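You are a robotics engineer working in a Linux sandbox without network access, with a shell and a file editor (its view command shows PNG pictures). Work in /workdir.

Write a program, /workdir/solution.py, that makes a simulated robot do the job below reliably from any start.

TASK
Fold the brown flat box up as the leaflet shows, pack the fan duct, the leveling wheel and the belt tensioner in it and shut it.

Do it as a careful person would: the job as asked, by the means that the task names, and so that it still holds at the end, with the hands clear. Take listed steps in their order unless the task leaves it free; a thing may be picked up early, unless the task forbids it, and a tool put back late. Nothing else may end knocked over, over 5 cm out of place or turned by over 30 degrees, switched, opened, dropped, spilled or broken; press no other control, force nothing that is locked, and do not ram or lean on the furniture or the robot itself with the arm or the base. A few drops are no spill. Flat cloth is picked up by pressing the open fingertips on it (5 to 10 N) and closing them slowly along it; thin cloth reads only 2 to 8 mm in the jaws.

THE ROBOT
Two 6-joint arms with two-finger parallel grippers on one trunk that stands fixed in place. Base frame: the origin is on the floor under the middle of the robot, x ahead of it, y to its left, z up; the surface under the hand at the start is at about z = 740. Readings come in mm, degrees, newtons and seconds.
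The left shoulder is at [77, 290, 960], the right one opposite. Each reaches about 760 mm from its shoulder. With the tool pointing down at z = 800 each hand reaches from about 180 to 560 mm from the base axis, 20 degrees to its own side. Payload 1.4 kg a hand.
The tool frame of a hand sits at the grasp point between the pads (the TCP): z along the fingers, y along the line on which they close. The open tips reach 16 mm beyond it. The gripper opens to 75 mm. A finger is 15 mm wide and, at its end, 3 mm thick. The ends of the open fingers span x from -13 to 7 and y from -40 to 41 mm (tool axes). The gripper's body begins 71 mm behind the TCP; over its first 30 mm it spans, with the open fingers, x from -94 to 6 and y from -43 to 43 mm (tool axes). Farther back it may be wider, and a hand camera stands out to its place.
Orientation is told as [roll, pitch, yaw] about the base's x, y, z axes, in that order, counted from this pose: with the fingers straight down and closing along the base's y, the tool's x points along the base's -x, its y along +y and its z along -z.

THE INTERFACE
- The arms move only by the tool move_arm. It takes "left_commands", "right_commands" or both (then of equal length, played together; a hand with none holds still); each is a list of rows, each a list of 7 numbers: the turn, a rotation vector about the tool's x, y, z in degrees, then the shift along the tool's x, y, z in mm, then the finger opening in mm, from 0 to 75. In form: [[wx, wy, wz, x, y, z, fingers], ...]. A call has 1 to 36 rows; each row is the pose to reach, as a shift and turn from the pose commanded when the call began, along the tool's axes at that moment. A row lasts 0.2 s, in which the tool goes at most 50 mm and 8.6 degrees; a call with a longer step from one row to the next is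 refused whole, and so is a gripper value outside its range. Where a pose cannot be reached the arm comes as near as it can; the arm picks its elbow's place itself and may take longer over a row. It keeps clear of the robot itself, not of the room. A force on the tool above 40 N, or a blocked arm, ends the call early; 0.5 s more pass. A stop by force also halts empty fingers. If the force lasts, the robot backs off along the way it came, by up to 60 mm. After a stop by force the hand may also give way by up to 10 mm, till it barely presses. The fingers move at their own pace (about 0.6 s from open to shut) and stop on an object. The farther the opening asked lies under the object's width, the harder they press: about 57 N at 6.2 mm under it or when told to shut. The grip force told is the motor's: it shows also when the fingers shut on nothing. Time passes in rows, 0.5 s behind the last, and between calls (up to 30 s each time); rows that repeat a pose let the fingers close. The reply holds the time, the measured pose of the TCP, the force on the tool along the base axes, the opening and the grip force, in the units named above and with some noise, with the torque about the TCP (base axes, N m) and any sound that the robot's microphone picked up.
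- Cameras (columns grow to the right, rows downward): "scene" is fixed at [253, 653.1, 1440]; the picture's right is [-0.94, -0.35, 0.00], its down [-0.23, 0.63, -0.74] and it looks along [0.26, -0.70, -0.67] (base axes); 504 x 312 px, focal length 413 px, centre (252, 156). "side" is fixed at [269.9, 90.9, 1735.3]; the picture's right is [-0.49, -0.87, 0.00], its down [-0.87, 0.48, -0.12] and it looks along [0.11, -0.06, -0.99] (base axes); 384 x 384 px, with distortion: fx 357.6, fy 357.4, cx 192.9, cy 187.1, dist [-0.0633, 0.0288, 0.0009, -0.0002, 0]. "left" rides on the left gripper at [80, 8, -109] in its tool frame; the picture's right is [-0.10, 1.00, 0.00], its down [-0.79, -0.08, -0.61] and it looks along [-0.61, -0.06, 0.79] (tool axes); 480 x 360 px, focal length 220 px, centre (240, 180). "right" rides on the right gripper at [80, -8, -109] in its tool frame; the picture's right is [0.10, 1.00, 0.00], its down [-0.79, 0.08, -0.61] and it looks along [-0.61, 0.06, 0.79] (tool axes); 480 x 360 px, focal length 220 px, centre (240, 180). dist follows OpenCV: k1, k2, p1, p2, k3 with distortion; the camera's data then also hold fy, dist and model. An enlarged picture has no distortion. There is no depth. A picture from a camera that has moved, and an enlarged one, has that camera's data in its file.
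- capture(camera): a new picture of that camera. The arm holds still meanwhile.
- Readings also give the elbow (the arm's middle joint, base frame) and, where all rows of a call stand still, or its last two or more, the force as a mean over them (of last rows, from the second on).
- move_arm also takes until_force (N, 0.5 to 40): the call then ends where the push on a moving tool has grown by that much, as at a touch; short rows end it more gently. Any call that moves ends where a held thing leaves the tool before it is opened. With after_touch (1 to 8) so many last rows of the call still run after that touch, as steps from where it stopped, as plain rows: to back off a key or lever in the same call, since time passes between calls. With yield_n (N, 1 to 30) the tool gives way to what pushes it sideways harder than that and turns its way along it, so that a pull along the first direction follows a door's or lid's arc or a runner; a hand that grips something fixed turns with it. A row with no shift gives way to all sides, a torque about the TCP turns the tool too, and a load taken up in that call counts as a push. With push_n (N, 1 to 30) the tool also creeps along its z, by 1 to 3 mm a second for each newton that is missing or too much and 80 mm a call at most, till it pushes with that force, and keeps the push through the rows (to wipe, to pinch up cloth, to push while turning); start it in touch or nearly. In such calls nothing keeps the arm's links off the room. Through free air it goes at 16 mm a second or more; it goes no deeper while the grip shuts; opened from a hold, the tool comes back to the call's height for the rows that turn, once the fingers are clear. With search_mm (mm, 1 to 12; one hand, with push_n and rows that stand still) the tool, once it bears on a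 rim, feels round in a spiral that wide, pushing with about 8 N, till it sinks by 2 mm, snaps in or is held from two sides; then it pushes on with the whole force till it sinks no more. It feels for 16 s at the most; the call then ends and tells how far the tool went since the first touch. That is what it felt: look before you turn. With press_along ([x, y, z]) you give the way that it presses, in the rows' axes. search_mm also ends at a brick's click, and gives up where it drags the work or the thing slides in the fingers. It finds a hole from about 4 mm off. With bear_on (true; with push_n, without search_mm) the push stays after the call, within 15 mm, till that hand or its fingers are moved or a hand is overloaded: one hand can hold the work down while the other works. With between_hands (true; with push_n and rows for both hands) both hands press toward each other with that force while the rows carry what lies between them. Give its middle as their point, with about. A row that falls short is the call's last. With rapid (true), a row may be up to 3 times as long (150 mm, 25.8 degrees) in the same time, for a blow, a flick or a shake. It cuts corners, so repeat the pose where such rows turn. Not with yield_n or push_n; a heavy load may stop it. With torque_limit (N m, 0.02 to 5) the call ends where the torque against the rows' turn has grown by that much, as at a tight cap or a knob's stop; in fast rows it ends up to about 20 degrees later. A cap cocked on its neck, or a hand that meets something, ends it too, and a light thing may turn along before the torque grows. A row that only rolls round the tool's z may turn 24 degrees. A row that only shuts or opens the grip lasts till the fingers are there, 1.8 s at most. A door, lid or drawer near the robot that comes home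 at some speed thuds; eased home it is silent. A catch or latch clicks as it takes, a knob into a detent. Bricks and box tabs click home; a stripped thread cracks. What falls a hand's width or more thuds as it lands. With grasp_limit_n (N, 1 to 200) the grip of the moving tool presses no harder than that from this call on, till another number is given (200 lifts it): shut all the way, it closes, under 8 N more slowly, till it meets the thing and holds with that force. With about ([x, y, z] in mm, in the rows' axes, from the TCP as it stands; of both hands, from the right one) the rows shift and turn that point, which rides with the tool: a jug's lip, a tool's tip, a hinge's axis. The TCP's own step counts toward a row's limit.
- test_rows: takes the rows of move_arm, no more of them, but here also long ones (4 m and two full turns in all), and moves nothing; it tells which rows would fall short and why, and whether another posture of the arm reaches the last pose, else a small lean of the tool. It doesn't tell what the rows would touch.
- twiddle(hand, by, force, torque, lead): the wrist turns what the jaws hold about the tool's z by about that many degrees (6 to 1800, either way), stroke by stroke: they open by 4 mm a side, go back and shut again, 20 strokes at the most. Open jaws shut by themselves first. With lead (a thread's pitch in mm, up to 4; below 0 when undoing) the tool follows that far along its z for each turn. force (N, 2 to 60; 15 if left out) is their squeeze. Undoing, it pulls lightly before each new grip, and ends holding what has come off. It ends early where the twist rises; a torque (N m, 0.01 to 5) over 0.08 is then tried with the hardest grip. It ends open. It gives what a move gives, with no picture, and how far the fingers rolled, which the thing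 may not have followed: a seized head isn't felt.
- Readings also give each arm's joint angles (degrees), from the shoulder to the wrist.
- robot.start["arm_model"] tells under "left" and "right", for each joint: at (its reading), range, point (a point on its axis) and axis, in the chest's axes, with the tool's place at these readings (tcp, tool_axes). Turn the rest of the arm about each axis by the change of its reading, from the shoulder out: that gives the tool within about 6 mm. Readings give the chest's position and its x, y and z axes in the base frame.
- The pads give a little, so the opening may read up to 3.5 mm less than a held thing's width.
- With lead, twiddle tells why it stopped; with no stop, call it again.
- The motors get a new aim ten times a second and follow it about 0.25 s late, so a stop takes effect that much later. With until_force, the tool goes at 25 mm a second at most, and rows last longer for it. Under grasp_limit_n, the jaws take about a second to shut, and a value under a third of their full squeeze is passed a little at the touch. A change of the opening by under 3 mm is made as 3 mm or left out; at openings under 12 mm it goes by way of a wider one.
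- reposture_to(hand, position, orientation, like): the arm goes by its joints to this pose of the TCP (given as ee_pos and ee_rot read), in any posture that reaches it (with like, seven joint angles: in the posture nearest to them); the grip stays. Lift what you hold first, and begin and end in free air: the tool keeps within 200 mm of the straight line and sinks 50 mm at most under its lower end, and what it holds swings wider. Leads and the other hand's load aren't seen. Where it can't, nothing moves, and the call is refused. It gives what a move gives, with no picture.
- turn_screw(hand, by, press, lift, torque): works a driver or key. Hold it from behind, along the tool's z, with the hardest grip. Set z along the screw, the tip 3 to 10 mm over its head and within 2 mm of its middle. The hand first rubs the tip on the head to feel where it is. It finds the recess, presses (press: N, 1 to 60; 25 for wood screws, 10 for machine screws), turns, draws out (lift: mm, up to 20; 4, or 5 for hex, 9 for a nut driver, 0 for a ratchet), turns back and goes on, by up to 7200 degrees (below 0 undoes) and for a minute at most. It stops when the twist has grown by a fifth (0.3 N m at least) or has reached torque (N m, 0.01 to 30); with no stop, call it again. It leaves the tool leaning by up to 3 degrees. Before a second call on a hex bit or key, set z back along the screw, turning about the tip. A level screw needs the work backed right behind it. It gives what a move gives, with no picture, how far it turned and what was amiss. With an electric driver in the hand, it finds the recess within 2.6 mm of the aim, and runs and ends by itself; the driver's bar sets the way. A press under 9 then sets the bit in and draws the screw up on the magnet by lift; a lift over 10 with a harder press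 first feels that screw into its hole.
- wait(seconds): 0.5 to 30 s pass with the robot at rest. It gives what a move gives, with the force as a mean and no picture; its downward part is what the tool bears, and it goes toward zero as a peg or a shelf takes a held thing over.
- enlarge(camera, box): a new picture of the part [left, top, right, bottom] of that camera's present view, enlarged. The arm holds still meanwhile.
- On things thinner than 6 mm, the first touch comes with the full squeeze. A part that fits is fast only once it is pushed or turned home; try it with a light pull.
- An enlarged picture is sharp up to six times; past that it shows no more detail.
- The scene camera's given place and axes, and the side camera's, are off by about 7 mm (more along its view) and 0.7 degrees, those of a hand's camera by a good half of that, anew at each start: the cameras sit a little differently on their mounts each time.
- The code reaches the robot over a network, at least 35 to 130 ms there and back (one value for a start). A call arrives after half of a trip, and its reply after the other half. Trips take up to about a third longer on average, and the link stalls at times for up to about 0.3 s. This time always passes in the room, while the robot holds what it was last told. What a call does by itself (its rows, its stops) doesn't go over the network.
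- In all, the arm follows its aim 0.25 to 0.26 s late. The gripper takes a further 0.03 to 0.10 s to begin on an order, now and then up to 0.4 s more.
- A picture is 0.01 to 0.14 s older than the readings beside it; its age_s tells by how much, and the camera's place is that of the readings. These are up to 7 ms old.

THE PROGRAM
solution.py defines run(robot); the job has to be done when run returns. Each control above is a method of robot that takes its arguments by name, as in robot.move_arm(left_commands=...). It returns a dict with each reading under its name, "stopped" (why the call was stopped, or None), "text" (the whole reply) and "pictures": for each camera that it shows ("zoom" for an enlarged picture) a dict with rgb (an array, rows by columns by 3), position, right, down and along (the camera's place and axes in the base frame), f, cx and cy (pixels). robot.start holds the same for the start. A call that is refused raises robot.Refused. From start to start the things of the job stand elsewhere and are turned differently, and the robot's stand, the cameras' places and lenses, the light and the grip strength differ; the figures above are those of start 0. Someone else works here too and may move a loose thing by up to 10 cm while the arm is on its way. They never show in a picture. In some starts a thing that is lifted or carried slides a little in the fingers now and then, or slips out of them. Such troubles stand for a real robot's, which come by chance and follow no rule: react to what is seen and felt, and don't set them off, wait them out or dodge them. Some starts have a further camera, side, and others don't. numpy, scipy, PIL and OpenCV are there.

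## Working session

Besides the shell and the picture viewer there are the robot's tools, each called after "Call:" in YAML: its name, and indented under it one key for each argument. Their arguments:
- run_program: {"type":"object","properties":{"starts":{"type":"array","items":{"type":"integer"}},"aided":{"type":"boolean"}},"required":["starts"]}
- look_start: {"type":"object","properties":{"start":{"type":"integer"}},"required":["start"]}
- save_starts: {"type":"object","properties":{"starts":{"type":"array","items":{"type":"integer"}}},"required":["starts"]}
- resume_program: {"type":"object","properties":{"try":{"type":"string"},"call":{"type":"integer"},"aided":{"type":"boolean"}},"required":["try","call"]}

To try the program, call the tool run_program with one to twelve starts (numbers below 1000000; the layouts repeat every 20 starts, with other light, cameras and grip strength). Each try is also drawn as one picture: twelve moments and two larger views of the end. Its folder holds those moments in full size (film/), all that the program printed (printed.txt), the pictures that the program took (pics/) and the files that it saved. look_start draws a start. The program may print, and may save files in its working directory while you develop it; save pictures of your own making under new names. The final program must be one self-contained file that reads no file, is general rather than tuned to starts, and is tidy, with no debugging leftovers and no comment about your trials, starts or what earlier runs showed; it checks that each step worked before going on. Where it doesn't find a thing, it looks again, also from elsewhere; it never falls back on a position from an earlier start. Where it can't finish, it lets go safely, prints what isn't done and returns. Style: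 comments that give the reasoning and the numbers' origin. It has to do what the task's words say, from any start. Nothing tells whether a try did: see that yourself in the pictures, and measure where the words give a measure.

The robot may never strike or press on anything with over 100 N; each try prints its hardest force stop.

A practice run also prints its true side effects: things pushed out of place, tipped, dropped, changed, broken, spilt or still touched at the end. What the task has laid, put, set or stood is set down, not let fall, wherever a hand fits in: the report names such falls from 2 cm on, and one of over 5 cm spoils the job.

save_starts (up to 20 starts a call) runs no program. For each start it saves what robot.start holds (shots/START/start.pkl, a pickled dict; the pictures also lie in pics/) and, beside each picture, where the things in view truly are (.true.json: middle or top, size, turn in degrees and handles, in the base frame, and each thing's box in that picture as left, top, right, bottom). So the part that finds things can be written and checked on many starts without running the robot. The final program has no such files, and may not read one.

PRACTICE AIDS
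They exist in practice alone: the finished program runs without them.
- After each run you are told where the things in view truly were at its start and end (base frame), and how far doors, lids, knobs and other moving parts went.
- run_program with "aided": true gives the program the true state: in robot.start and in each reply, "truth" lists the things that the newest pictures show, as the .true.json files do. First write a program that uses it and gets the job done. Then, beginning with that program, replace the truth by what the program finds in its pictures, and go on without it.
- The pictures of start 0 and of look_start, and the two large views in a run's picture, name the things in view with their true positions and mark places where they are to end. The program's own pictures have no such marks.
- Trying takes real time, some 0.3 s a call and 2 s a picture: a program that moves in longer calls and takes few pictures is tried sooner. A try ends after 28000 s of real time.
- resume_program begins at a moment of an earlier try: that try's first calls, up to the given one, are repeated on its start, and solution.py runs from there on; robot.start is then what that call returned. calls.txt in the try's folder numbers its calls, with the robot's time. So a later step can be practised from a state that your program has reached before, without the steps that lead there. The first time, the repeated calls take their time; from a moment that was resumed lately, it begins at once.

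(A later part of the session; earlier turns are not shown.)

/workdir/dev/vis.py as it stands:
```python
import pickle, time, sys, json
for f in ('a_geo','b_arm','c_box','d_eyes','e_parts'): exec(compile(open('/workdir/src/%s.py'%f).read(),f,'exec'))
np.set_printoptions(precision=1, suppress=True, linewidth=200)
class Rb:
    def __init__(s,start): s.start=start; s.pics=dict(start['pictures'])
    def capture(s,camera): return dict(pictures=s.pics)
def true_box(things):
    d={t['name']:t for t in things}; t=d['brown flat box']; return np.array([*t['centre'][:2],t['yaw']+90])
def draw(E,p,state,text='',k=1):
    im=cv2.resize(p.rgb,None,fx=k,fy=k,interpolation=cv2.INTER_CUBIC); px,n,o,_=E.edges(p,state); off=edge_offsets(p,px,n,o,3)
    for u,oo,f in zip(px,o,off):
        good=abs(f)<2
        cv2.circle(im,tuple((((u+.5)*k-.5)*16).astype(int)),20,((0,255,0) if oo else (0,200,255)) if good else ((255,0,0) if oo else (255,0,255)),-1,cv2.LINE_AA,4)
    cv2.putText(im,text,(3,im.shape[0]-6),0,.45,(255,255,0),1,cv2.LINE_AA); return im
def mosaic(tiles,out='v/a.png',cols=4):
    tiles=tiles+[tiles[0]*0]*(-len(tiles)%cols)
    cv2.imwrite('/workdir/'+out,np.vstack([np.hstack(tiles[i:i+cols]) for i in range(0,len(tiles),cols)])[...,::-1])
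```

```bash
cd /workdir; cat src/z_dev.py dev/show.sh dev/cal.py dev/sub.py
```

```text
# ================================================================ DEV ONLY
import pickle, sys, time, traceback
np.set_printoptions(precision=1, suppress=True, linewidth=250)
SHORT={'left side':'LS','right side':'RS','front wall':'FW','wall top':'WT','inner wall':'IW','back wall':'BW','lid':'LID','lid flap':'LF','left front ear':'LFE','right front ear':'RFE','left back ear':'LBE','right back ear':'RBE','left lid wing':'LW','right lid wing':'RW'}
DEV=open('dev.txt','w',buffering=1)
def dev(*a): DEV.write(' '.join(str(x) for x in a)+'\n')
_print=print
def print(*a):
    dev('PRINT',*a); _print(*a)
def slim(r): return {a:b for a,b in r.items() if a not in ('pictures','truth','text','arm_model')}
def i3(v): return '(%s)'%' '.join('%.0f'%x for x in v)
def caller():
    f=sys._getframe(2); out=[]
    while f:
        n=f.f_code.co_name
        if n=='achieve' or n=='run': break
        if n not in ('go','wait','snap','call','<listcomp>','<lambda>','dev_look','dev_part'): out.append('%s:%d'%(n,f.f_lineno))
        f=f.f_back
    return '<'.join(out[:1]+out[1:][-1:])
class Spy:
    def __init__(s, robot, start):
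        s.r, s.start, s.Refused = robot, start, robot.Refused
        s.n, s.log, s.angles, s.box, s.things, s.job, s.shown, s.tilt, s.looks = 0, [], {}, None, {}, None, {}, 0, []
        s.note(robot.start); s.last = robot.start; s.caps={}
    def note(s, r):
        s.fresh = []
        for t in r.get('truth') or []:
            s.things[t['name']] = t
            if 'now' in t and t['name'][15:] in SHORT: s.angles[t['name'][15:]] = t['now']; s.fresh.append(t['name'][15:])
            if t['name'] == 'brown flat box': s.box = on_table(*t['centre'][:2], t['yaw'] + 90); s.tilt = t['tilt']
    def changes(s):
        o=''
        if s.box is not None:
            b=np.r_[s.box[:2,3],yaw_of(s.box),s.tilt]
            if np.abs(b-s.shown.get('box',0)).max()>0.9: o+=' box%s'%i3(b); s.shown['box']=b
        for k in s.fresh:
            if abs(s.angles[k]-s.shown.get(k,0))>1.9: o+=' %s %.0f'%(SHORT[k],s.angles[k]); s.shown[k]=s.angles[k]
        for k in PARTS:
            if k in s.things:
                t=s.things[k]; b=np.r_[t['centre'],t['yaw']+90,t['tilt']]
                if np.abs(b-s.shown.get(k,0)).max()>1.5: o+=' %s%s'%(k.split()[1],i3(b)); s.shown[k]=b
        return o
    def __getattr__(s, k):
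        f = getattr(s.r, k)
        def call(**kw):
            who=caller(); r = f(**kw); s.n += 1; s.note(r); o=''
            if 'left_ee_pos' in r: s.last = r
            if k=='capture': s.caps[kw['camera']]=(s.n,{a:b for a,b in r['pictures'][kw['camera']].items() if a!='rgb'})
            else:
                j=s.job; keep=j.hands.last; j.hands.last=r
                for h in HANDS:
                    if h+'_commands' in kw or (k=='wait' and j.tip(h)[2]<140):
                        o+=' %s%s g%.0f F%s'%(h[0].upper(),i3(j.tip(h)),r[h+'_finger_gap'],i3(j.eyes.box()[:3,:3].T@r[h+'_force']))
                j.hands.last=keep
                for key in r:
                    if key=='heard' or 'out of reach' in key or (key=='stopped' and r[key]): o+=' !!%s: %s'%(key,str(r[key])[:150])
            c=s.changes()
            s.log.append(dict(n=s.n, call=k, kw=kw, who=who, last=slim(s.last), angles=dict(s.angles), box=s.box, state=s.job.eyes.state.copy()))
            if k!='capture' or c: dev('%3d %3.0f'%(s.n,s.last['time_s']),who,o,'|'+c if c else '')
            return r
        return call
_look,_best,_part=Eyes.look,Eyes.best_fit,part_in
def dev_best(E,*a):
    f=_best(E,*a); E.fits.append(f); return f
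def dev_look(E,hands,cases=({},),slack=1.0,stray=(132,48)):
    s=E.robot; E.fits=[]; t=time.process_time()
    rec=dict(hands=list(hands),cases=cases,slack=slack,stray=stray,state=E.state.copy(),spread=E.spread.copy(),locked=set(E.locked),mount=dict(E.mount),last=slim(E.hands.last))
    ok=_look(E,hands,cases,slack,stray)
    rec.update(caps={h:s.caps[h] for h in hands},angles=dict(s.angles),fresh=list(s.fresh),box=s.box,n=s.n,ok=ok,after=E.state.copy(),things={k:s.things.get(k) for k in PARTS}); s.looks.append(rec)
    o=' '.join('[sc %.0f n %.0f sh %.2f su %.0f]'%f[:4] for f in (E.fits[:1]+[max(E.fits[1:],key=lambda f:f.score)] if len(E.fits)>1 else E.fits))
    o+=' at%s'%i3(E.state[:3])
    if s.box is not None:
        d=inv(s.box)@E.box(); o+=' err%s'%i3(np.r_[d[:2,3],yaw_of(d)])
    for k,a in E.angles().items():
        if k in s.angles and abs(a-s.angles[k])>5 and k in s.fresh or k in cases[0]: o+=' %s %.0f/%.0f'%(SHORT[k],a,s.angles.get(k,np.nan))
    dev('%3d     LOOK'%s.n,''.join(h[0] for h in hands),'' if ok else 'FAILED',o,'%.1fs'%(time.process_time()-t))
    return ok
def dev_part(E,p,name):
    r=_part(E,p,name); s=E.robot; t=s.things.get(name)
    if r:
        o=i3(np.r_[r[0][:3,3],yaw_of(r[0])])
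        if t: o+=' true%s'%i3(np.r_[t['centre'],t['yaw']+90])
        if s.box is not None: o+=' inbox%s'%i3((inv(E.box())@r[0])[:3,3])
    dev('%3d     PART'%s.n,p.hand[0],name,o+' whole %d'%r[1] if r else None)
    return r
Eyes.look,Eyes.best_fit,part_in=dev_look,dev_best,dev_part
def run(robot):
    ck=pickle.load(open('/workdir/runs/%s/ck_%s.pkl'%RESUME,'rb')) if RESUME else None
    start=ck['start'] if ck else robot.start
    if not ck: pickle.dump({k:v for k,v in start.items() if k!='text'},open('start.pkl','wb'))
    spy=Spy(robot,start); j=spy.job=Job(spy); H,E=j.hands,j.eyes
    def save(k):
        pickle.dump(dict(start={a:b for a,b in start.items() if a not in('text','truth')},spy={a:getattr(spy,a) for a in ('n','angles','box','things','shown','tilt')},x0=x0,
            H=dict(last=slim(H.last),command=H.command,clicks=H.clicks),latest={h:H.arm[h].latest for h in HANDS},
            E={a:getattr(E,a) for a in ('state','spread','locked','mount')},
            j={a:b for a,b in vars(j).items() if a not in ('hands','eyes','go','wait','angles')}),open('ck_%d.pkl'%k,'wb'))
    try:
        if ck:
            vars(spy).update(ck['spy']); x0=E.state[0]=ck['x0']
        else:
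            j.survey(); x0=E.state[0]; dev('mount',{h:(inv(E.given_mount[h])@E.mount[h])[:3,3] for h in HANDS},'tray',len(j.tray))
        for k,step in enumerate(j.steps()):
            if ck and k<RESUME[1]: continue
            if ck and k==RESUME[1]:
                vars(H).update(ck['H']); vars(E).update(ck['E']); vars(j).update(ck['j'])
                for h in HANDS: H.arm[h].latest=ck['latest'][h]
            save(k); dev('== %d %s (call %d)'%(k,step[0],spy.n))
            j.achieve(*step)
            if k==STOP: break
        else:
            print('The box is folded, packed and shut.')
    except (Trouble, Snag, robot.Refused) as trouble:
        print(f'Not done: {trouble}.')
        j.let_go()
    except Exception:
        print(traceback.format_exc())
    try:
        for hand in HANDS:
            with suppress(Snag, robot.Refused):
                j.park(hand)
        spy.wait(seconds=2)
    finally:
        dev('END',{SHORT[k]:round(v) for k,v in spy.angles.items()})
        pickle.dump(dict(log=spy.log,looks=spy.looks),open('log.pkl','wb'))
# show.sh RUN_startN from to   (steps)
awk -v a="$2" -v b="$3" '/^== /{p=($2>=a && $2<=b)} p' /workdir/runs/$1/dev.txt | sed -E 's/ *!!stopped: stopped in/ !!/; s/\(the readings are from.*//; s/:[0-9]+<[a-z_]+:[0-9]+//; s/ 0\.[0-9]s$//; s/ +/ /g; s/F\(/(/g' | cut -c1-${4:-170}
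"""calibration windows: cal.py RUN..."""
exec(open('/workdir/dev/lk.py').read())
tiles=[]
for name in sys.argv[1:]:
    R=Run(name); log={x['n']:x for x in R.L['log']}; mount=R.looks[-1]['mount']
    for h in HANDS:
        ks=[k for k in sorted(R.files) if 'calibrate' in log[k]['who'] and log[k]['kw']['camera']==h]
        k=ks[-1]; rgb=cv2.imread(R.files[k])[...,::-1].copy(); d=json.load(open(R.files[k][:-3]+'json')); d['rgb']=rgb
        R.H.last=log[k]['last']; R.rb.pics[h]=d; p=R.E.snap(h)[0]
        tips=np.array([[6, s * 39.4, 15.5] for s in (1, -1)]); g=p.project(R.E.given_mount[h],tips)[0]; c=p.project(mount[h],tips)[0]
        print(name,h,len(ks),'f',d['f'],d['cx'],d['cy'],'given',(R.E.given_mount[h][:3,3]),'shift',(mount[h][:3,3]-R.E.given_mount[h][:3,3]),'px',(c-g).ravel(),'gap',R.H.gap(h))
        row=[]
        for gg,cc in zip(g,c):
            l,t=np.int32(gg)-25; w=cv2.resize(rgb[t:t+50,l:l+50],None,fx=4,fy=4,interpolation=cv2.INTER_CUBIC)
            for q,col in ((gg,(255,0,0)),(cc,(0,255,0))): cv2.circle(w,tuple(int(v) for v in (q-[l,t]+.5)*4),2,col,-1)
            row.append(w)
        im=np.hstack(row[::-1]); cv2.putText(im,name[4:]+h[0],(3,15),0,.5,(255,255,0),1); tiles.append(im)
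mosaic(tiles,cols=4)
def sub(p,*pairs):
    p='/workdir/'+p; s=open(p).read()
    for a,b in pairs:
        assert s.count(a)>=1,(p,a); s=s.replace(a,b)
    open(p,'w').write(s)
```

```bash
cd /workdir; cat dev/lk.py; python3 dev/cal.py 057_start14 057_start1 057_start7 057_start4; ls runs/057_start14/pics | head -20; head -30 runs/057_start14/dev.txt | cut -c1-200
```

```text
"""offline replay of logged looks"""
import pickle, sys, json, glob, time
for f in ('a_geo','b_arm','c_box','d_eyes','e_parts'): exec(compile(open('/workdir/src/%s.py'%f).read(),f,'exec'))
exec(open('/workdir/dev/vis.py').read().split('class Rb')[1].join(['class Rb','']))
np.set_printoptions(precision=1, suppress=True, linewidth=200)
SHORT={'left side':'LS','right side':'RS','front wall':'FW','wall top':'WT','inner wall':'IW','back wall':'BW','lid':'LID','lid flap':'LF','left front ear':'LFE','right front ear':'RFE','left back ear':'LBE','right back ear':'RBE','left lid wing':'LW','right lid wing':'RW'}
def i3(v): return '(%s)'%' '.join('%.0f'%x for x in v)
class Run:
    def __init__(s,name,base=None):
        s.dir='/workdir/runs/'+name; s.L=pickle.load(open(s.dir+'/log.pkl','rb')); s.looks=s.L['looks']
        s.files=dict(zip([x['n'] for x in s.L['log'] if x['call']=='capture'],sorted([f for f in glob.glob(s.dir+'/pics/*.png') if '/000_' not in f],key=lambda f:int(f.split('/')[-1].split('_')[0]))))
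        s.start=pickle.load(open('/workdir/runs/%s/start.pkl'%(base or name),'rb')); s.rb=Rb(s.start); s.H=Hands(s.rb); s.E=Eyes(s.rb,s.H)
    def load(s,n):
        r=[x for x in s.looks if x['n']==n][0] if isinstance(n,int) else n; E=s.E
        s.H.last=r['last']; E.state,E.spread,E.locked,E.mount=r['state'].copy(),r['spread'].copy(),set(r['locked']),dict(r['mount'])
        for h,(k,d) in r['caps'].items(): s.rb.pics[h]=dict(d,rgb=cv2.imread(s.files[k])[...,::-1].copy())
        return r
def ang(state,names): return ' '.join('%s %.0f'%(SHORT[k],state[Eyes.ANGLE[k]]) for k in names)
def counts(E,state):
    c=np.zeros(4,int)
    for p in E.pictures:
        px,n,o,_=E.edges(p,state); h=np.abs(edge_offsets(p,px,n,o,3))<2; c+=[(h&o).sum(),(~h&o).sum(),(h&~o).sum(),(~h&~o).sum()]
    return c
import re
def part_cases(name):
    R=Run(name); log={x['n']:x for x in R.L['log']}; mount=R.looks[-1]['mount']; caps=sorted(R.files)
    for line in open(R.dir+'/dev.txt'):
        m=re.match(r' *(\d+) +PART (\w) (\w+ \w+) (.*)',line)
        if not m: continue
        n=int(m[1]); h='left' if m[2]=='l' else 'right'; k=max(c for c in caps if c<=n and log[c]['kw']['camera']==h)
        d=json.load(open(R.files[k][:-3]+'json')); d['rgb']=cv2.imread(R.files[k])[...,::-1].copy()
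        lk=[x for x in R.looks if x['n']==n]; R.H.last=log[k]['last']; R.E.state=(lk[0]['after'] if lk else log[n]['state']).copy(); R.E.mount=mount; R.rb.pics[h]=d
        t=re.search(r'true\((.*?)\)',m[4])
        yield R,n,m[3],R.E.snap(h)[0],(np.array(t[1].split(),float) if t else None)
057_start14 left 1 f 219.6 240.0 180.0 given [  80.2    7.2 -109.1] shift [ 0.5  0.6 -1.6] px [-1.5 -0.5 -0.2 -0.6] gap 74.9
057_start14 right 4 f 219.6 240.0 180.0 given [  80.5   -7.9 -109.8] shift [0. 0. 0.] px [0. 0. 0. 0.] gap 74.9
057_start1 left 1 f 219.6 240.0 180.0 given [  79.9    8.  -108.9] shift [ 3.6 -1.9 -3.3] px [1.5 2.  5.2 1.7] gap 74.9
057_start1 right 1 f 219.6 240.0 180.0 given [  79.9   -7.7 -109.9] shift [ 1.6  4.6 -0. ] px [-7.3  1.4 -7.   1.5] gap 74.9
057_start7 left 1 f 219.6 240.0 180.0 given [  79.9    8.6 -109.4] shift [-3.7  0.1  2.9] px [ 1.2 -2.9 -2.6 -2.4] gap 75.0
057_start7 right 4 f 219.6 240.0 180.0 given [  79.6   -7.6 -110. ] shift [ 3.7 -2.4 -1.3] px [1.6 3.8 4.4 4.2] gap 75.0
057_start4 left 2 f 219.6 240.0 180.0 given [  79.7    7.9 -109.5] shift [-0.4  2.3 -0.1] px [-3.6 -0.3 -3.5 -0.3] gap 74.9
057_start4 right 2 f 219.6 240.0 180.0 given [  79.8   -8.  -109.6] shift [ 0.4 -1.5 -2.3] px [ 1.3 -1.   3.2 -0.9] gap 74.9
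000_left.json
000_left.png
000_right.json
000_right.png
000_scene.json
000_scene.png
000_side.json
000_side.png
001_left.json
001_left.png
002_right.json
002_right.png
004_right.json
004_right.png
006_right.json
006_right.png
009_right.json
009_right.png
012_left.json
012_left.png
  1   0 calibrate:604<survey:952  | box(354 60 -3 0) duct(324 -186 753 2 0) wheel(404 -193 753 -4 0) tensioner(483 -199 753 -12 0)
  3   2 travel:888<survey:954  R(290 -249 193) g75 F(-0 -1 -0) 
  5   4 travel:888<survey:954  R(271 -329 194) g75 F(2 1 0) 
  7   7 travel:888<survey:954  R(350 -399 195) g75 F(-3 1 -1) 
  9   9 travel:888<survey:956  R(-28 -298 192) g75 F(4 1 1) 
 10  11 travel:888<survey:956  L(-39 0 221) g75 F(1 -0 0) 
 12     LOOK lr  [sc -216 n 76 sh 0.21 su 8] [sc 289 n 320 sh 0.91 su 2] at(353 57 -3) err(-1 -3 0) 3.9s
 12     PART r fan duct (324 -194 744 7) true(324 -186 753 2) inbox(-18 -252 4) whole 1
 12     PART r leveling wheel (406 -201 744 122) true(404 -193 753 -4) inbox(64 -255 4) whole 1
 12     PART r belt tensioner (490 -205 744 -11) true(483 -199 753 -12) inbox(149 -256 4) whole 1
mount {'left': array([ 0.5,  0.6, -1.6]), 'right': array([0., 0., 0.])} tray 1163
== 0 start the left side (call 12)
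 14  18 travel:888<move_box:1064  L(2 97 71) g0 F(1 -0 1) R(5 -95 72) g0 F(4 2 0) 
 16     LOOK lr  [sc 241 n 265 sh 0.92 su 1] at(353 57 -3) err(-1 -3 0) 0.2s
 17  21 drag:1013<move_box:1064  L(-0 98 2) g0 F(1 2 13) R(2 -100 -3) g0 F(1 0 13) 
 18  24 drag:1016<move_box:1064  L(-33 166 2) g0 F(4 -3 12) R(-27 -30 -1) g0 F(1 -7 13) | box(330 118 -1 0)
 19  25 drag:1017<move_box:1064  L(-34 167 2) g0 F(4 -3 13) R(-27 -29 -1) g0 F(1 -7 13) | box(329 119 -1 0)
 20  27 drag:1019<move_box:1064  L(-4 95 68) g0 F(1 0 -2) R(2 -95 68) g0 F(0 1 -2) 
 22     LOOK lr  [sc 243 n 267 sh 0.92 su 2] at(329 116 -1) err(0 -3 -0) 0.1s
 23  29 travel:888<start_side:1130  L(-2 96 71) g0 F(-1 0 1) R(0 -115 76) g50 F(-3 -2 0) 
 25     LOOK lr  [sc 248 n 276 sh 0.91 su 2] at(328 116 -1) err(-1 -3 -0) 0.2s
 26  33 start_side:1132  L(0 99 2) g0 F(2 1 22) R(-2 -119 -1) g50 F(-1 -1 2) 
 27  36 start_side:1133  L(0 96 2) g0 F(4 6 20) R(-2 -92 1) g51 F(-0 -11 0) 
 28  40 start_side:1135  R(-2 -14 162) g50 F(-2 -11 4) | box(330 148 -2 49) LS 49 RS 14 BW 16 FW 3 LW 8
 29  44 start_side:1136  L(-0 97 2) g0 F(2 5 22) | box(329 148 -2 49)
 30  47 start_side:1137  R(-0 -118 59) g50 F(4 4 -0) | box(329 122 -1 17) LS 17 RS 1 BW 5 LW 2
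 31  49 start_side:1138  L(-3 97 67) g0 F(-3 -1 -1) R(-1 -117 74) g50 F(-0 0 -1) | box(328 119 -2 0) LS 19 FW 0 BW 2
 33     LOOK lr  [sc 239 n 268 sh 0.91 su 3] at(327 118 -1) err(-1 -1 1) LS 17/19 LW 5/1 RS -2/1 0.2s
== 1 start the right side (call 33)
 34  50 travel:888<start_side:1130  L(-2 118 73) g50 F(-1 1 -1) R(-2 -97 69) g0 F(-0 0 2) 
```

```bash
cd /workdir; python3 -c "
import cv2,numpy as np
ims=[cv2.imread('runs/057_start14/pics/%s_right.png'%k) for k in ('002','004','006','009')]
cv2.imwrite('v/b.png',np.vstack([np.hstack(ims[:2]),np.hstack(ims[2:])]))"
```

```text
(no output)
```

View /workdir/v/b.png

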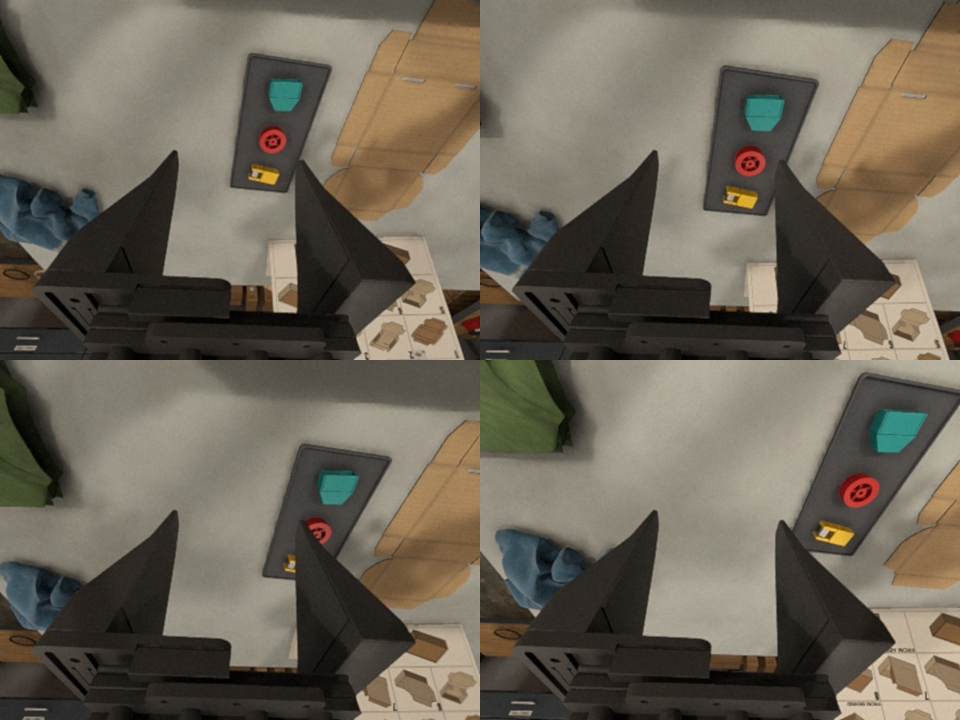

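View /workdir/v/a.png

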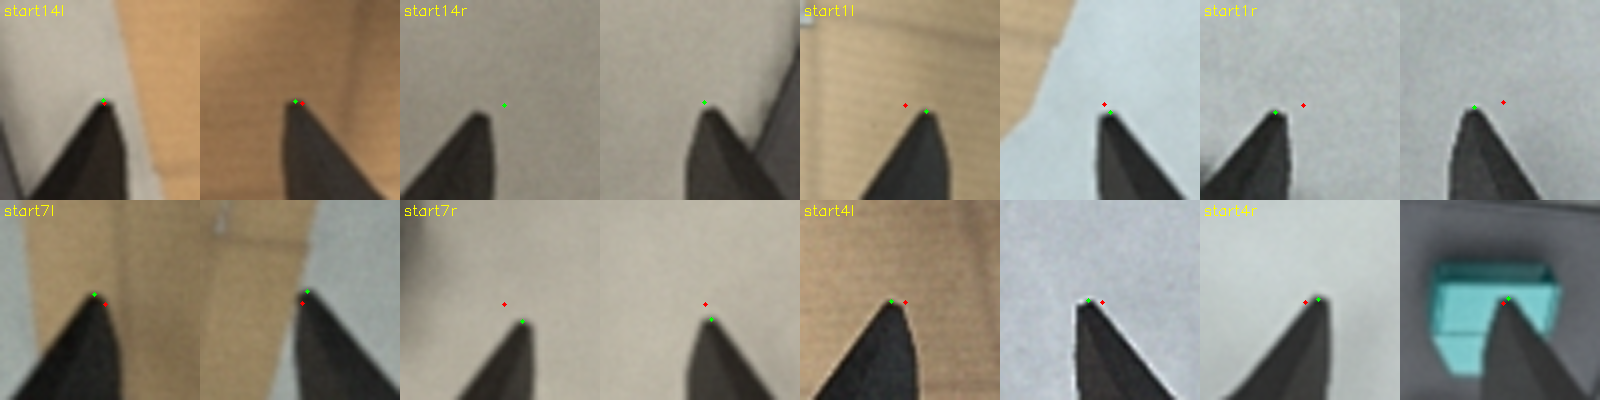

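```bash
cd /workdir; for s in 1 7 4 8; do echo "#### $s"; sh dev/show.sh 057_start$s 8 9 150; done
```

```text
#### 1
== 8 start the front wall (call 105)
106 177 travel L(25 25 68) g0 (-1 -1 -1) R(-144 1 78) g50 (2 -3 1) 
108 LOOK lr [sc 260 n 253 sh 0.88 su 2] at(374 156 84) err(4 -0 1)
109 181 start_front:1228 L(27 25 0) g0 (-0 -2 23) R(-144 -1 7) g50 (-1 1 5) 
110 183 start_front:1229 L(24 26 1) g0 (4 0 22) R(-126 2 8) g51 (-13 3 3) 
111 186 steer R(-120 1 43) g51 (-9 -0 0) | IW 12 WT 12 FW 10
112 187 steer R(-113 1 52) g51 (-13 3 2) | IW 14 WT 22
113 188 steer R(-86 -0 58) g50 (-8 5 4) | WT 74 FW -0
114 191 start_front:1237 L(24 26 1) g0 (4 -0 22) R(-73 -1 61) g50 (-4 2 4) | IW 11 FW 3 WT 90
115 193 start_front:1238 L(24 26 68) g0 (0 -1 -4) R(-146 2 72) g50 (-3 4 -0) | IW 1 WT 48 FW -0
117 LOOK lr [sc 267 n 265 sh 0.88 su 4] at(374 156 84) err(4 1 1) FW 3/-0 WT 29/48 IW 14/1
== 9 raise the front wall (call 117)
118 195 travel L(-0 26 69) g0 (1 -1 0) R(-142 1 79) g40 (2 -4 -2) 
120 LOOK lr [sc 282 n 269 sh 0.90 su 1] at(374 155 84) err(3 0 1) WT 29/48 IW 15/1
121 199 front_up:1262 L(-0 27 0) g0 (3 -2 22) R(-109 -1 42) g40 (-1 -1 -0) | WT 55 FW 3
122 202 front_up:1266 R(-125 1 30) g2 (-1 0 1) 
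123 206 front_up:1272 R(-62 14 81) g2 (-1 -4 2) | box(366 149 77 0) IW -10 WT 4 FW 94 LFE 104 RFE 100
124 211 front_up:1274 L(-2 33 1) g0 (3 -0 22) R(-62 13 81) g2 (-6 0 2) 
125 216 front_up:1276 L(-1 29 7) g0 (-0 0 -2) R(-108 1 100) g36 (2 -1 -1) | box(367 149 78 0) IW 1 WT 29 LFE 73 FW 42 RFE 68
126 218 front_up:1279 L(-0 26 68) g0 (-0 1 -1) R(-132 1 109) g39 (-3 5 1) 
128 LOOK lr [sc 306 n 297 sh 0.94 su 8] at(368 152 80) err(4 -0 2) FW 42/42 WT 21/29 IW 9/1 LS 73/72 LFE 71/73 RS 67/66 RFE 71/68
#### 7
== 8 start the front wall (call 122)
123 208 travel L(24 27 67) g0 (1 -1 -1) R(-143 -1 77) g50 (2 -1 1) 
125 LOOK lr [sc 251 n 248 sh 0.88 su 3] at(370 158 84) err(-1 0 -0)
126 212 start_front:1228 L(24 25 0) g0 (0 -3 22) R(-143 0 6) g50 (0 0 4) 
127 214 start_front:1229 L(22 26 0) g0 (6 -2 21) R(-127 1 8) g51 (-13 2 4) 
128 216 steer R(-119 -1 43) g51 (-8 -0 1) | box(371 160 84 0) IW 12 WT 13 FW 10
129 218 steer R(-111 -0 53) g51 (-9 1 4) | IW 15 WT 26
130 219 steer R(-61 -2 58) g50 (-1 1 2) | FW 0 WT 13 IW -2
131 222 start_front:1237 L(22 26 0) g0 (4 -2 20) R(-61 -2 58) g50 (-1 1 0) | box(371 159 84 0)
132 224 start_front:1238 L(24 26 71) g0 (-0 0 -2) R(-146 1 72) g50 (1 -0 -1) 
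134 LOOK lr [sc 245 n 244 sh 0.87 su 2] at(370 158 84) err(-1 1 0) FW -0/0 WT 13/13 IW -1/-2
PRINT start the front wall: not yet
135 225 travel L(23 24 72) g0 (-0 -2 -1) R(-146 1 71) g50 (1 -1 -0) 
137 LOOK lr [sc 238 n 243 sh 0.86 su 0] at(370 158 84) err(-1 1 0)
138 229 start_front:1228 L(26 26 -0) g0 (-1 0 22) R(-143 -0 6) g50 (-0 -1 4) 
139 232 start_front:1229 L(23 27 1) g0 (5 -1 20) R(-125 -1 8) g51 (-12 2 2) | box(371 160 84 0)
140 234 steer R(-90 -2 52) g50 (-4 1 -2) | IW 10 WT 52 FW 15
141 236 steer R(-94 -2 51) g50 (-4 2 -2) | WT 47
142 239 start_front:1237 L(23 27 1) g0 (4 -2 20) R(-94 -2 51) g50 (-4 2 -1) 
143 241 start_front:1238 L(24 26 70) g0 (1 -2 -1) R(-147 1 71) g50 (-0 -1 -1) | IW 1 WT 24 FW 3
145 LOOK lr [sc 251 n 252 sh 0.87 su 1] at(369 159 84) err(-2 1 0) FW 4/3 WT 18/24 IW 4/1
== 9 raise the front wall (call 145)
146 244 travel L(0 26 68) g0 (-0 -1 0) R(-151 -1 79) g40 (1 -3 -0) 
148 LOOK lr [sc 288 n 274 sh 0.92 su 1] at(370 158 84) err(-2 1 0) WT 18/24
149 248 front_up:1262 L(-1 26 -0) g0 (2 -1 23) R(-120 -1 28) g40 (-2 1 -0) | WT 28 FW 5
150 250 front_up:1266 R(-124 0 30) g2 (-2 0 0) | IW 8 WT 40 FW 9
151 254 front_up:1272 R(-63 2 74) g2 (-13 4 -2) | box(370 159 84 0) IW -9 WT 6 FW 92 LFE 94 RFE 94
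152 259 front_up:1274 L(-1 26 0) g0 (2 -1 22) R(-63 2 74) g2 (-7 -1 -1) | box(370 160 84 0)
153 263 front_up:1276 L(-2 25 8) g0 (0 -5 -3) R(-108 0 100) g36 (-1 2 -1) | IW 1 WT 22 LFE 75 FW 51 RFE 74
154 265 front_up:1279 L(-2 26 68) g0 (-0 0 -2) R(-132 1 108) g39 (2 -1 -1) 
156 LOOK lr [sc 313 n 300 sh 0.94 su 3] at(370 159 84) err(-1 0 0) FW 49/51 WT 16/22 IW 9/1 LS 74/73 LFE 72/75 RS 77/73 RFE 72/74
#### 4
== 8 start the front wall (call 120)
121 204 travel L(24 25 68) g0 (-1 -1 -2) R(-144 2 76) g50 (3 -2 0) 
123 LOOK lr [sc 249 n 240 sh 0.90 su 2] at(367 156 83) err(5 0 0)
124 208 start_front:1228 L(26 25 2) g0 (-0 1 23) R(-143 -0 6) g50 (1 -1 6) 
125 210 start_front:1229 L(24 25 2) g0 (6 -1 23) R(-129 -0 9) g51 (-13 4 4) 
126 213 steer R(-121 -1 42) g50 (-6 -2 0) | IW 12 WT 12 FW 10
127 214 steer R(-110 -0 53) g50 (-10 3 3) | IW 15 WT 32
128 215 steer R(-76 -1 60) g50 (-1 -2 4) | IW 12 FW 3 WT 87
129 218 start_front:1237 L(24 25 2) g0 (6 -2 23) R(-74 -1 61) g50 (-3 1 3) | WT 90
130 221 start_front:1238 L(24 26 70) g0 (0 -0 -2) R(-147 1 72) g50 (0 0 -1) | IW 1 WT 48 FW 0
132 LOOK lr [sc 265 n 256 sh 0.91 su 1] at(366 156 84) err(5 1 1) FW 1/0 WT 40/48 IW 8/1
== 9 raise the front wall (call 132)
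133 223 travel L(-1 25 70) g0 (1 -5 -2) R(-142 -0 79) g40 (0 1 2) 
135 LOOK lr [sc 267 n 250 sh 0.91 su 1] at(366 156 84) err(5 0 1) WT 39/48 IW 8/1
136 227 front_up:1262 L(0 26 3) g0 (4 -1 24) R(-107 -0 42) g40 (-3 1 0) | WT 60 FW 3
137 230 front_up:1266 R(-126 -0 31) g2 (-2 1 0) | WT 54
138 234 front_up:1272 R(-62 0 78) g2 (-15 3 -0) | box(366 150 83 0) IW -9 WT 7 FW 92 LFE 95 RFE 96
139 239 front_up:1274 L(0 26 2) g0 (3 0 24) R(-62 0 78) g2 (-7 -0 -0) 
140 243 front_up:1276 L(-1 27 6) g0 (1 0 -2) R(-108 2 101) g36 (-3 5 -1) | box(365 150 83 0) IW 0 WT 32 LFE 74 FW 49 RFE 74
141 245 front_up:1279 L(-2 27 69) g0 (0 -1 -1) R(-132 -0 110) g39 (3 -2 1) 
143 LOOK lr [sc 300 n 282 sh 0.96 su 2] at(366 156 84) err(6 -0 1) FW 47/49 WT 22/32 IW 13/0 LS 73/72 LFE 72/74 RS 76/74 RFE 72/74
#### 8
== 8 start the front wall (call 116)
117 206 travel L(24 25 69) g0 (0 -0 -1) R(-146 1 76) g51 (0 1 -1) 
119 LOOK lr [sc 242 n 228 sh 0.91 su 1] at(374 159 84) err(-1 1 -0)
120 210 start_front:1228 L(27 25 0) g0 (1 -0 23) R(-145 0 6) g51 (1 -0 4) 
121 212 start_front:1229 L(25 25 1) g0 (4 -2 22) R(-127 -1 7) g52 (-15 4 3) 
122 215 steer R(-119 -2 43) g50 (-8 -0 2) | IW 13 WT 14 FW 10
123 216 steer R(-111 -1 52) g49 (-10 2 3) | WT 27
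124 217 steer R(-64 -1 57) g49 (-1 2 2) | FW 1 WT 23 IW -1
125 220 start_front:1237 L(25 26 1) g0 (5 -1 22) R(-64 0 57) g49 (-1 1 0) 
126 223 start_front:1238 L(22 26 67) g0 (1 1 -2) R(-148 3 70) g49 (4 -3 -1) 
128 LOOK lr [sc 260 n 247 sh 0.91 su 1] at(374 158 84) err(-1 1 -0) FW 2/1 WT 17/23 IW 3/-1
== 9 raise the front wall (call 128)
129 226 travel L(-0 25 69) g0 (0 -2 -0) R(-154 0 78) g40 (-0 -1 -1) 
131 LOOK lr [sc 257 n 236 sh 0.91 su 1] at(374 158 84) err(-1 1 0) WT 17/23 IW 4/-1
132 230 front_up:1262 L(2 25 1) g0 (4 -1 23) R(-123 -1 26) g40 (-4 1 0) | IW 2 WT 28 FW 3
133 232 front_up:1266 R(-124 -0 30) g2 (-0 -0 -0) | IW 9 WT 40 FW 8
134 237 front_up:1272 R(-61 -0 73) g2 (-18 6 -2) | IW -9 WT 6 FW 92 LFE 96 RFE 96 RS 73
135 241 front_up:1274 L(2 25 1) g0 (3 -0 24) R(-61 -0 74) g2 (-8 -1 -2) 
136 246 front_up:1276 L(0 27 7) g0 (-1 -3 -3) R(-108 1 101) g36 (-1 0 -1) | IW 2 WT 22 LFE 74 FW 51 RFE 74
137 248 front_up:1279 L(1 26 68) g0 (-0 -1 -2) R(-134 -0 109) g39 (2 -4 -0) 
139 LOOK lr [sc 293 n 267 sh 0.94 su 3] at(374 159 84) err(-0 2 0) FW 51/51 WT 13/22 IW 11/2 LS 72/72 LFE 73/74 RS 73/73 RFE 73/74
```

```bash
cd /workdir; for s in 8 17; do echo "#### $s"; sh dev/show.sh 057_start$s 12 12 170; done; for s in 8 10; do echo "#### $s"; sh dev/show.sh 057_start$s 17 17 170; done;  sh dev/show.sh 057_start10 18 18 200
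```

```text
#### 8
== 12 fold the left wing in (call 180)
182 327 travel L(-20 -80 71) g39 (-1 -4 -0) 
183 LOOK l [sc 140 n 134 sh 0.96 su 1] at(359 146 88) err(-2 1 -1)
184 330 take L(-18 -82 16) g2 (-1 -0 2) | box(361 149 88 0) RS 90
185 337 slide L(172 3 19) g2 (1 -0 1) | box(426 263 -119 3)
186 338 wing_in:1414 L(-20 -81 17) g2 (1 -2 5) | box(426 263 -119 2)
187 342 travel R(214 118 114) g45 (-0 2 3) | box(426 262 -119 2)
188 LOOK r [sc 166 n 194 sh 0.84 su 4] at(418 258 241) err(8 -4 0)
189 344 wing_in:1417 R(174 102 82) g2 (0 0 1) 
190 351 twist R(160 56 98) g2 (-1 -1 0) | box(426 265 -118 1) LW 161 LF -16 LID 4
191 356 twist L(-26 -81 17) g2 (1 -1 5) R(160 56 98) g2 (0 -1 0) | RBE 86
192 361 twist R(184 74 154) g28 (-2 -0 0) | box(426 264 -118 1) LF -5 LW 94 LID 0
193 LOOK r [sc 199 n 246 sh 0.83 su 10] at(426 262 239) err(1 1 -3) BW 33/39 LID 6/0 LF -6/-5 LW 74/94
PRINT fold the left wing in: not yet
194 363 slide L(-15 -84 19) g2 (-1 1 0) | box(427 264 -119 2)
195 364 wing_in:1414 L(-20 -82 17) g2 (0 0 5) | box(427 264 -119 1)
196 365 travel R(189 85 145) g45 (4 -2 0) 
197 LOOK r [sc 222 n 242 sh 0.83 su 3] at(426 264 240) err(1 -0 -1) BW 34/39 LID 6/0 LW 78/94
198 367 wing_in:1417 R(158 82 102) g2 (1 1 2) | LW 77
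199 372 twist R(154 56 105) g2 (2 1 3) | box(427 268 -117 2) LW 156 LF -15 LID 5
200 378 twist L(-17 -86 16) g2 (-1 -1 5) R(154 57 105) g2 (1 1 3) 
201 382 twist R(173 73 159) g28 (-7 1 -1) | box(427 266 -118 2) LF -5 LW 94 LID 0
202 LOOK r [sc 207 n 247 sh 0.86 su 4] at(426 267 242) err(0 -2 -0) BW 38/40 LID 2/0 LF -7/-5 LW 92/94
#### 17
== 12 fold the left wing in (call 178)
180 316 travel L(-21 -81 76) g39 (-3 -3 -1) 
181 LOOK l [sc 114 n 125 sh 0.83 su 2] at(356 143 90) err(-0 -1 -0)
182 318 take L(-20 -80 19) g2 (-0 0 -0) | box(354 145 89 0)
183 326 slide L(173 2 19) g2 (-0 -1 -1) | box(417 255 -119 1)
184 327 wing_in:1414 L(-20 -82 17) g2 (1 -1 4) | box(417 256 -119 0)
185 330 travel R(211 116 117) g45 (0 0 4) 
186 LOOK r [sc 254 n 252 sh 0.92 su 2] at(413 256 243) err(2 -3 2)
187 332 wing_in:1417 R(172 102 84) g2 (2 -1 2) 
188 339 twist R(159 58 97) g2 (-0 0 0) | box(420 260 -116 2) RS 92 LW 158 LF -16 LID 3 RBE 88 BW 34
189 345 twist L(-27 -79 17) g2 (-0 0 4) R(159 57 97) g2 (-1 -0 1) 
190 349 twist R(188 76 149) g28 (-3 1 -1) | box(418 259 -117 1) LF -5 LW 93 LID 0
191 LOOK r [sc 305 n 317 sh 0.84 su 14] at(419 261 242) err(-3 0 -1) BW 37/36 LID -1/0 LF -1/-5 LW 80/93
PRINT fold the left wing in: not yet
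192 351 slide L(-18 -83 19) g2 (1 -1 0) | box(417 258 -118 1)
193 352 wing_in:1414 L(-21 -83 17) g2 (-2 2 3) | box(416 258 -118 1)
194 353 travel R(191 83 145) g45 (2 -1 1) 
195 LOOK r [sc 343 n 354 sh 0.88 su 1] at(419 260 242) err(-3 2 0) LW 81/93
196 355 wing_in:1417 R(158 79 102) g2 (1 -0 0) | box(416 259 -118 0) LW 81
197 360 twist R(162 54 95) g2 (1 0 2) | box(419 262 -116 2) LW 156 LF -16
198 365 twist L(-22 -84 17) g2 (-1 1 4) R(162 54 95) g2 (1 -0 3) | box(420 262 -116 2)
199 370 twist R(191 76 148) g28 (0 -1 -2) | box(419 261 -116 1) LF -5 LW 92
200 LOOK r [sc 240 n 278 sh 0.78 su 8] at(421 264 245) err(-4 0 1) BW 27/35 LID 12/0 LF -10/-5 LW 91/92
#### 8
== 17 pack the belt tensioner (call 252)
253 499 travel R(-303 -117 70) g75 (0 -6 -0) 
254 PART r belt tensioner (603 -115 744 171) true(606 -114 753 -10) inbox(-314 -141 4) whole 1
255 502 pack:1491 R(-314 -140 9) g75 (-1 14 2) | tensioner(540 -134 753 18 0)
256 506 pack:1492 R(-314 -140 8) g0 (1 0 0) 
257 507 pack:1493 R(-314 -138 29) g0 (-0 6 -1) 
PRINT pack the belt tensioner: the belt tensioner is not in the fingers
258 509 let_go:902 L(287 -5 269) g75 (0 1 -2) 
259 510 let_go:902 R(-302 -117 77) g20 (0 -9 1) 
260 513 travel R(-285 138 192) g75 (0 -3 -0) 
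261 516 travel L(13 42 219) g75 (3 2 -2) 
263 LOOK lr [sc 430 n 388 sh 0.97 su 3] at(372 138 108) err(-1 2 -0)
264 520 travel L(294 -8 220) g75 (-0 -4 1) 
265 524 travel R(-299 -115 72) g75 (1 -10 -0) 
266 PART r belt tensioner (539 -136 744 -163) true(540 -134 753 18) inbox(-311 -75 4) whole 1
267 526 travel R(-311 -55 72) g75 (0 -10 -0) 
268 PART r belt tensioner (540 -137 744 -162) true(540 -134 753 18) inbox(-314 -76 4) whole 1
269 528 pack:1491 R(-314 -73 11) g75 (1 3 2) 
270 531 pack:1492 R(-314 -74 9) g55 (-1 -1 1) | tensioner(541 -136 753 18 0)
271 532 pack:1493 R(-313 -71 31) g55 (0 -2 -2) | tensioner(538 -137 774 18 1)
272 536 pack:1496 R(-20 2 65) g55 (-1 3 -1) | tensioner(378 119 805 108 1)
274 LOOK lr [sc 332 n 304 sh 0.96 su 1] at(371 138 108) err(-0 2 0)
275 540 pack:1500 R(-20 1 9) g55 (2 -3 1) | tensioner(379 120 752 108 1)
276 542 pack:1507 R(-20 0 91) g75 (6 -8 1) 
278 LOOK lr [sc 356 n 327 sh 0.96 su 1] at(371 139 108) err(0 2 0)
278 PART r belt tensioner (376 124 744 -68) true(379 120 752 108) inbox(-16 0 4) whole 1
#### 10
== 17 pack the belt tensioner (call 251)
252 495 travel R(-388 -82 75) g74 (-0 3 -1) 
253 PART r belt tensioner (585 -211 744 162) true(587 -207 753 -18) inbox(-403 -92 4) whole 1
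254 498 pack:1491 R(-402 -91 12) g74 (1 3 0) | tensioner(518 -195 753 -10 0)
255 502 pack:1492 R(-401 -90 7) g0 (-0 -3 -0) 
256 503 pack:1493 R(-402 -89 31) g0 (0 2 -1) 
PRINT pack the belt tensioner: the belt tensioner is not in the fingers
257 505 let_go:902 L(279 -4 274) g75 (0 5 -4) 
258 506 let_go:902 R(-394 -76 84) g20 (-1 -8 -1) 
259 510 travel R(-287 138 193) g75 (-0 -4 1) 
260 513 travel L(19 39 219) g75 (3 3 -1) 
262 LOOK lr [sc 421 n 389 sh 0.96 su 6] at(371 141 109) err(-1 2 1)
263 516 travel L(285 -6 222) g75 (0 -2 1) 
264 519 travel R(-387 -69 78) g75 (2 11 1) 
265 PART r belt tensioner (517 -201 744 -10) true(518 -195 753 -10) inbox(-371 -29 4) whole 1
266 521 travel R(-363 -9 74) g75 (-2 -4 0) 
267 PART r belt tensioner (519 -199 744 -11) true(518 -195 753 -10) inbox(-369 -31 4) whole 1
268 524 pack:1491 R(-367 -31 11) g75 (1 -3 -1) 
269 526 pack:1492 R(-367 -32 11) g55 (-0 -1 1) | tensioner(520 -191 753 -12 0)
270 527 pack:1493 R(-368 -29 34) g55 (1 0 -3) | tensioner(517 -192 775 -12 1)
271 533 pack:1496 R(-21 1 66) g55 (4 -8 1) | tensioner(382 124 805 108 1)
273 LOOK lr [sc 318 n 307 sh 0.94 su 1] at(371 141 109) err(-1 3 1)
274 536 pack:1500 R(-21 0 11) g55 (-0 1 1) | tensioner(380 124 753 108 0)
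275 539 pack:1507 R(-22 0 91) g75 (-6 9 -2) 
277 LOOK lr [sc 362 n 341 sh 0.93 su 1] at(370 141 109) err(-1 3 1)
277 PART r belt tensioner (375 127 744 113) true(380 124 752 107) inbox(-15 0 4) whole 1
== 18 shut the lid (call 277)
278 545 travel R(-60 2 85) g54 (0 -1 0) 
279 LOOK r [sc 105 n 93 sh 0.96 su 1] at(371 141 108) err(-2 3 0)
280 549 shut:1538 R(-61 4 46) g54 (0 -1 15) 
281 LOOK r [sc 86 n 87 sh 0.99 su 2] at(370 140 108) err(-2 4 0)
282 551 travel L(233 -51 131) g0 (-0 0 0) 
283 LOOK l [sc 147 n 134 sh 0.96 su 1] at(370 140 108) err(-2 4 0)
284 558 shut:1554 L(-14 -51 88) g0 (3 0 4) | LID 63 RBE 90
285 562 shut:1556 R(-59 1 48) g54 (-1 2 17) | box(374 143 108 1) LF 104 LID 60
286 565 shut:1558 L(-18 -49 79) g0 (1 -1 1) !! row 14 (left hand): the force on the tool passed its limit at 40 N 
PRINT shut the lid: stopped in row 14 (left hand): the force on the tool passed its limit at 40 N 
287 567 let_go:902 L(19 -68 110) g20 (0 7 1) | box(378 158 107 0) LF 66 LID 63 duct(337 171 752 107 0) wheel(404 192 752 55 0) tensioner(384 138 752 106 0)
288 568 let_go:902 R(-62 1 99) g74 (0 -2 -1) 
289 572 travel R(-285 133 194) g74 (0 -8 1) | BW 79
290 575 travel L(18 39 215) g75 (1 -1 1) | box(369 132 96 0) LID 40 BW 50 duct(331 153 752 96 0) wheel(401 162 752 44 0) tensioner(371 111 752 95 0)
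292 LOOK lr [sc 453 n 403 sh 0.97 su 14] at(368 130 96) err(-2 1 0) WT 84/93 IW 94/86 BW 51/50 LID 38/40 LF 64/66 1.0s
294 581 travel L(-23 -84 71) g40 (-1 -1 1) | RBE 87
295 LOOK l [sc 138 n 125 sh 0.93 su 1] at(367 130 96) err(-2 2 0) WT 84/93 IW 94/86
296 583 take L(-20 -85 15) g2 (1 2 -0) | box(372 134 95 0) duct(334 154 752 96 0) wheel(404 163 752 43 0) tensioner(374 111 752 95 0)
297 585 slide L(1 -91 14) g2 (-1 -1 0) | box(374 140 105 0) duct(333 154 752 107 0) wheel(400 175 752 53 0) tensioner(380 118 752 106 0)
298 587 release L(-19 -83 75) g30 (2 3 -1) 
299 LOOK l [sc 140 n 132 sh 0.96 su 0] at(371 139 106) err(-0 3 1) WT 84/93 IW 94/86
300 591 travel L(286 7 216) g75 (-0 -2 1) 
301 595 travel R(-61 0 85) g54 (-0 -0 1) 
302 LOOK r [sc 100 n 91 sh 0.92 su 0] at(370 139 106) err(-0 4 1) WT 84/93 IW 94/86
303 599 shut:1538 R(-61 2 46) g54 (-2 1 18) | box(374 141 105 0)
304 LOOK r [sc 81 n 85 sh 0.97 su 2] at(370 138 106) err(-1 5 1) WT 84/93 IW 94/86
305 601 travel L(116 -50 191) g0 (2 5 -2) 
306 LOOK l [sc 130 n 127 sh 0.98 su 1] at(370 139 105) err(-1 4 0) WT 84/93 IW 94/86
307 607 shut:1554 L(-19 -50 89) g0 (4 3 5) | LID 68 RBE 89
308 611 shut:1556 R(-61 -1 49) g54 (-3 4 19) | LF 96
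309 614 shut:1558 L(-25 -52 67) g0 (3 1 11) | LF 103 LID 82
310 615 shut:1565 L(-25 -52 67) g0 (5 0 9) 
311 619 shut:1569 R(-105 3 81) g54 (-0 4 2) | LID 92 LF 87 BW 87
312 622 shut:1572 L(-29 -54 42) g0 (0 -2 9) | LID 96 LF 84
313 625 shut:1572 L(-29 -54 40) g0 (1 -2 13) 
314 629 shut:1573 L(-29 -54 40) g0 (2 -3 14) R(-104 2 81) g54 (0 -1 -1) 
315 634 shut:1574 L(-20 -49 86) g0 (-0 -4 -2) 
316 635 shut:1575 L(-20 -48 157) g0 (0 1 -1) 
317 638 travel R(-290 118 197) g73 (1 -3 1) 
318 642 travel L(1 109 129) g75 (-3 -3 0) | LBE 89
319 646 shut:1579 L(1 110 129) g75 (-2 -1 1) 
321 LOOK lr [sc 337 n 341 sh 0.99 su 2] at(373 137 106) err(-3 2 1) WT 84/93 IW 94/86 BW 88/87 LID 91/96 LF 86/84 LBE 84/89
PRINT The box is folded, packed and shut.
322 650 travel L(290 12 214) g75 (-1 0 -2) 
323 653 
END {'IW': 86, 'WT': 93, 'FW': 89, 'LFE': 90, 'RFE': 90, 'LS': 90, 'RS': 91, 'BW': 87, 'LBE': 89, 'RBE': 89, 'RW': 91, 'LW': 93, 'LID': 96, 'LF': 84}
```

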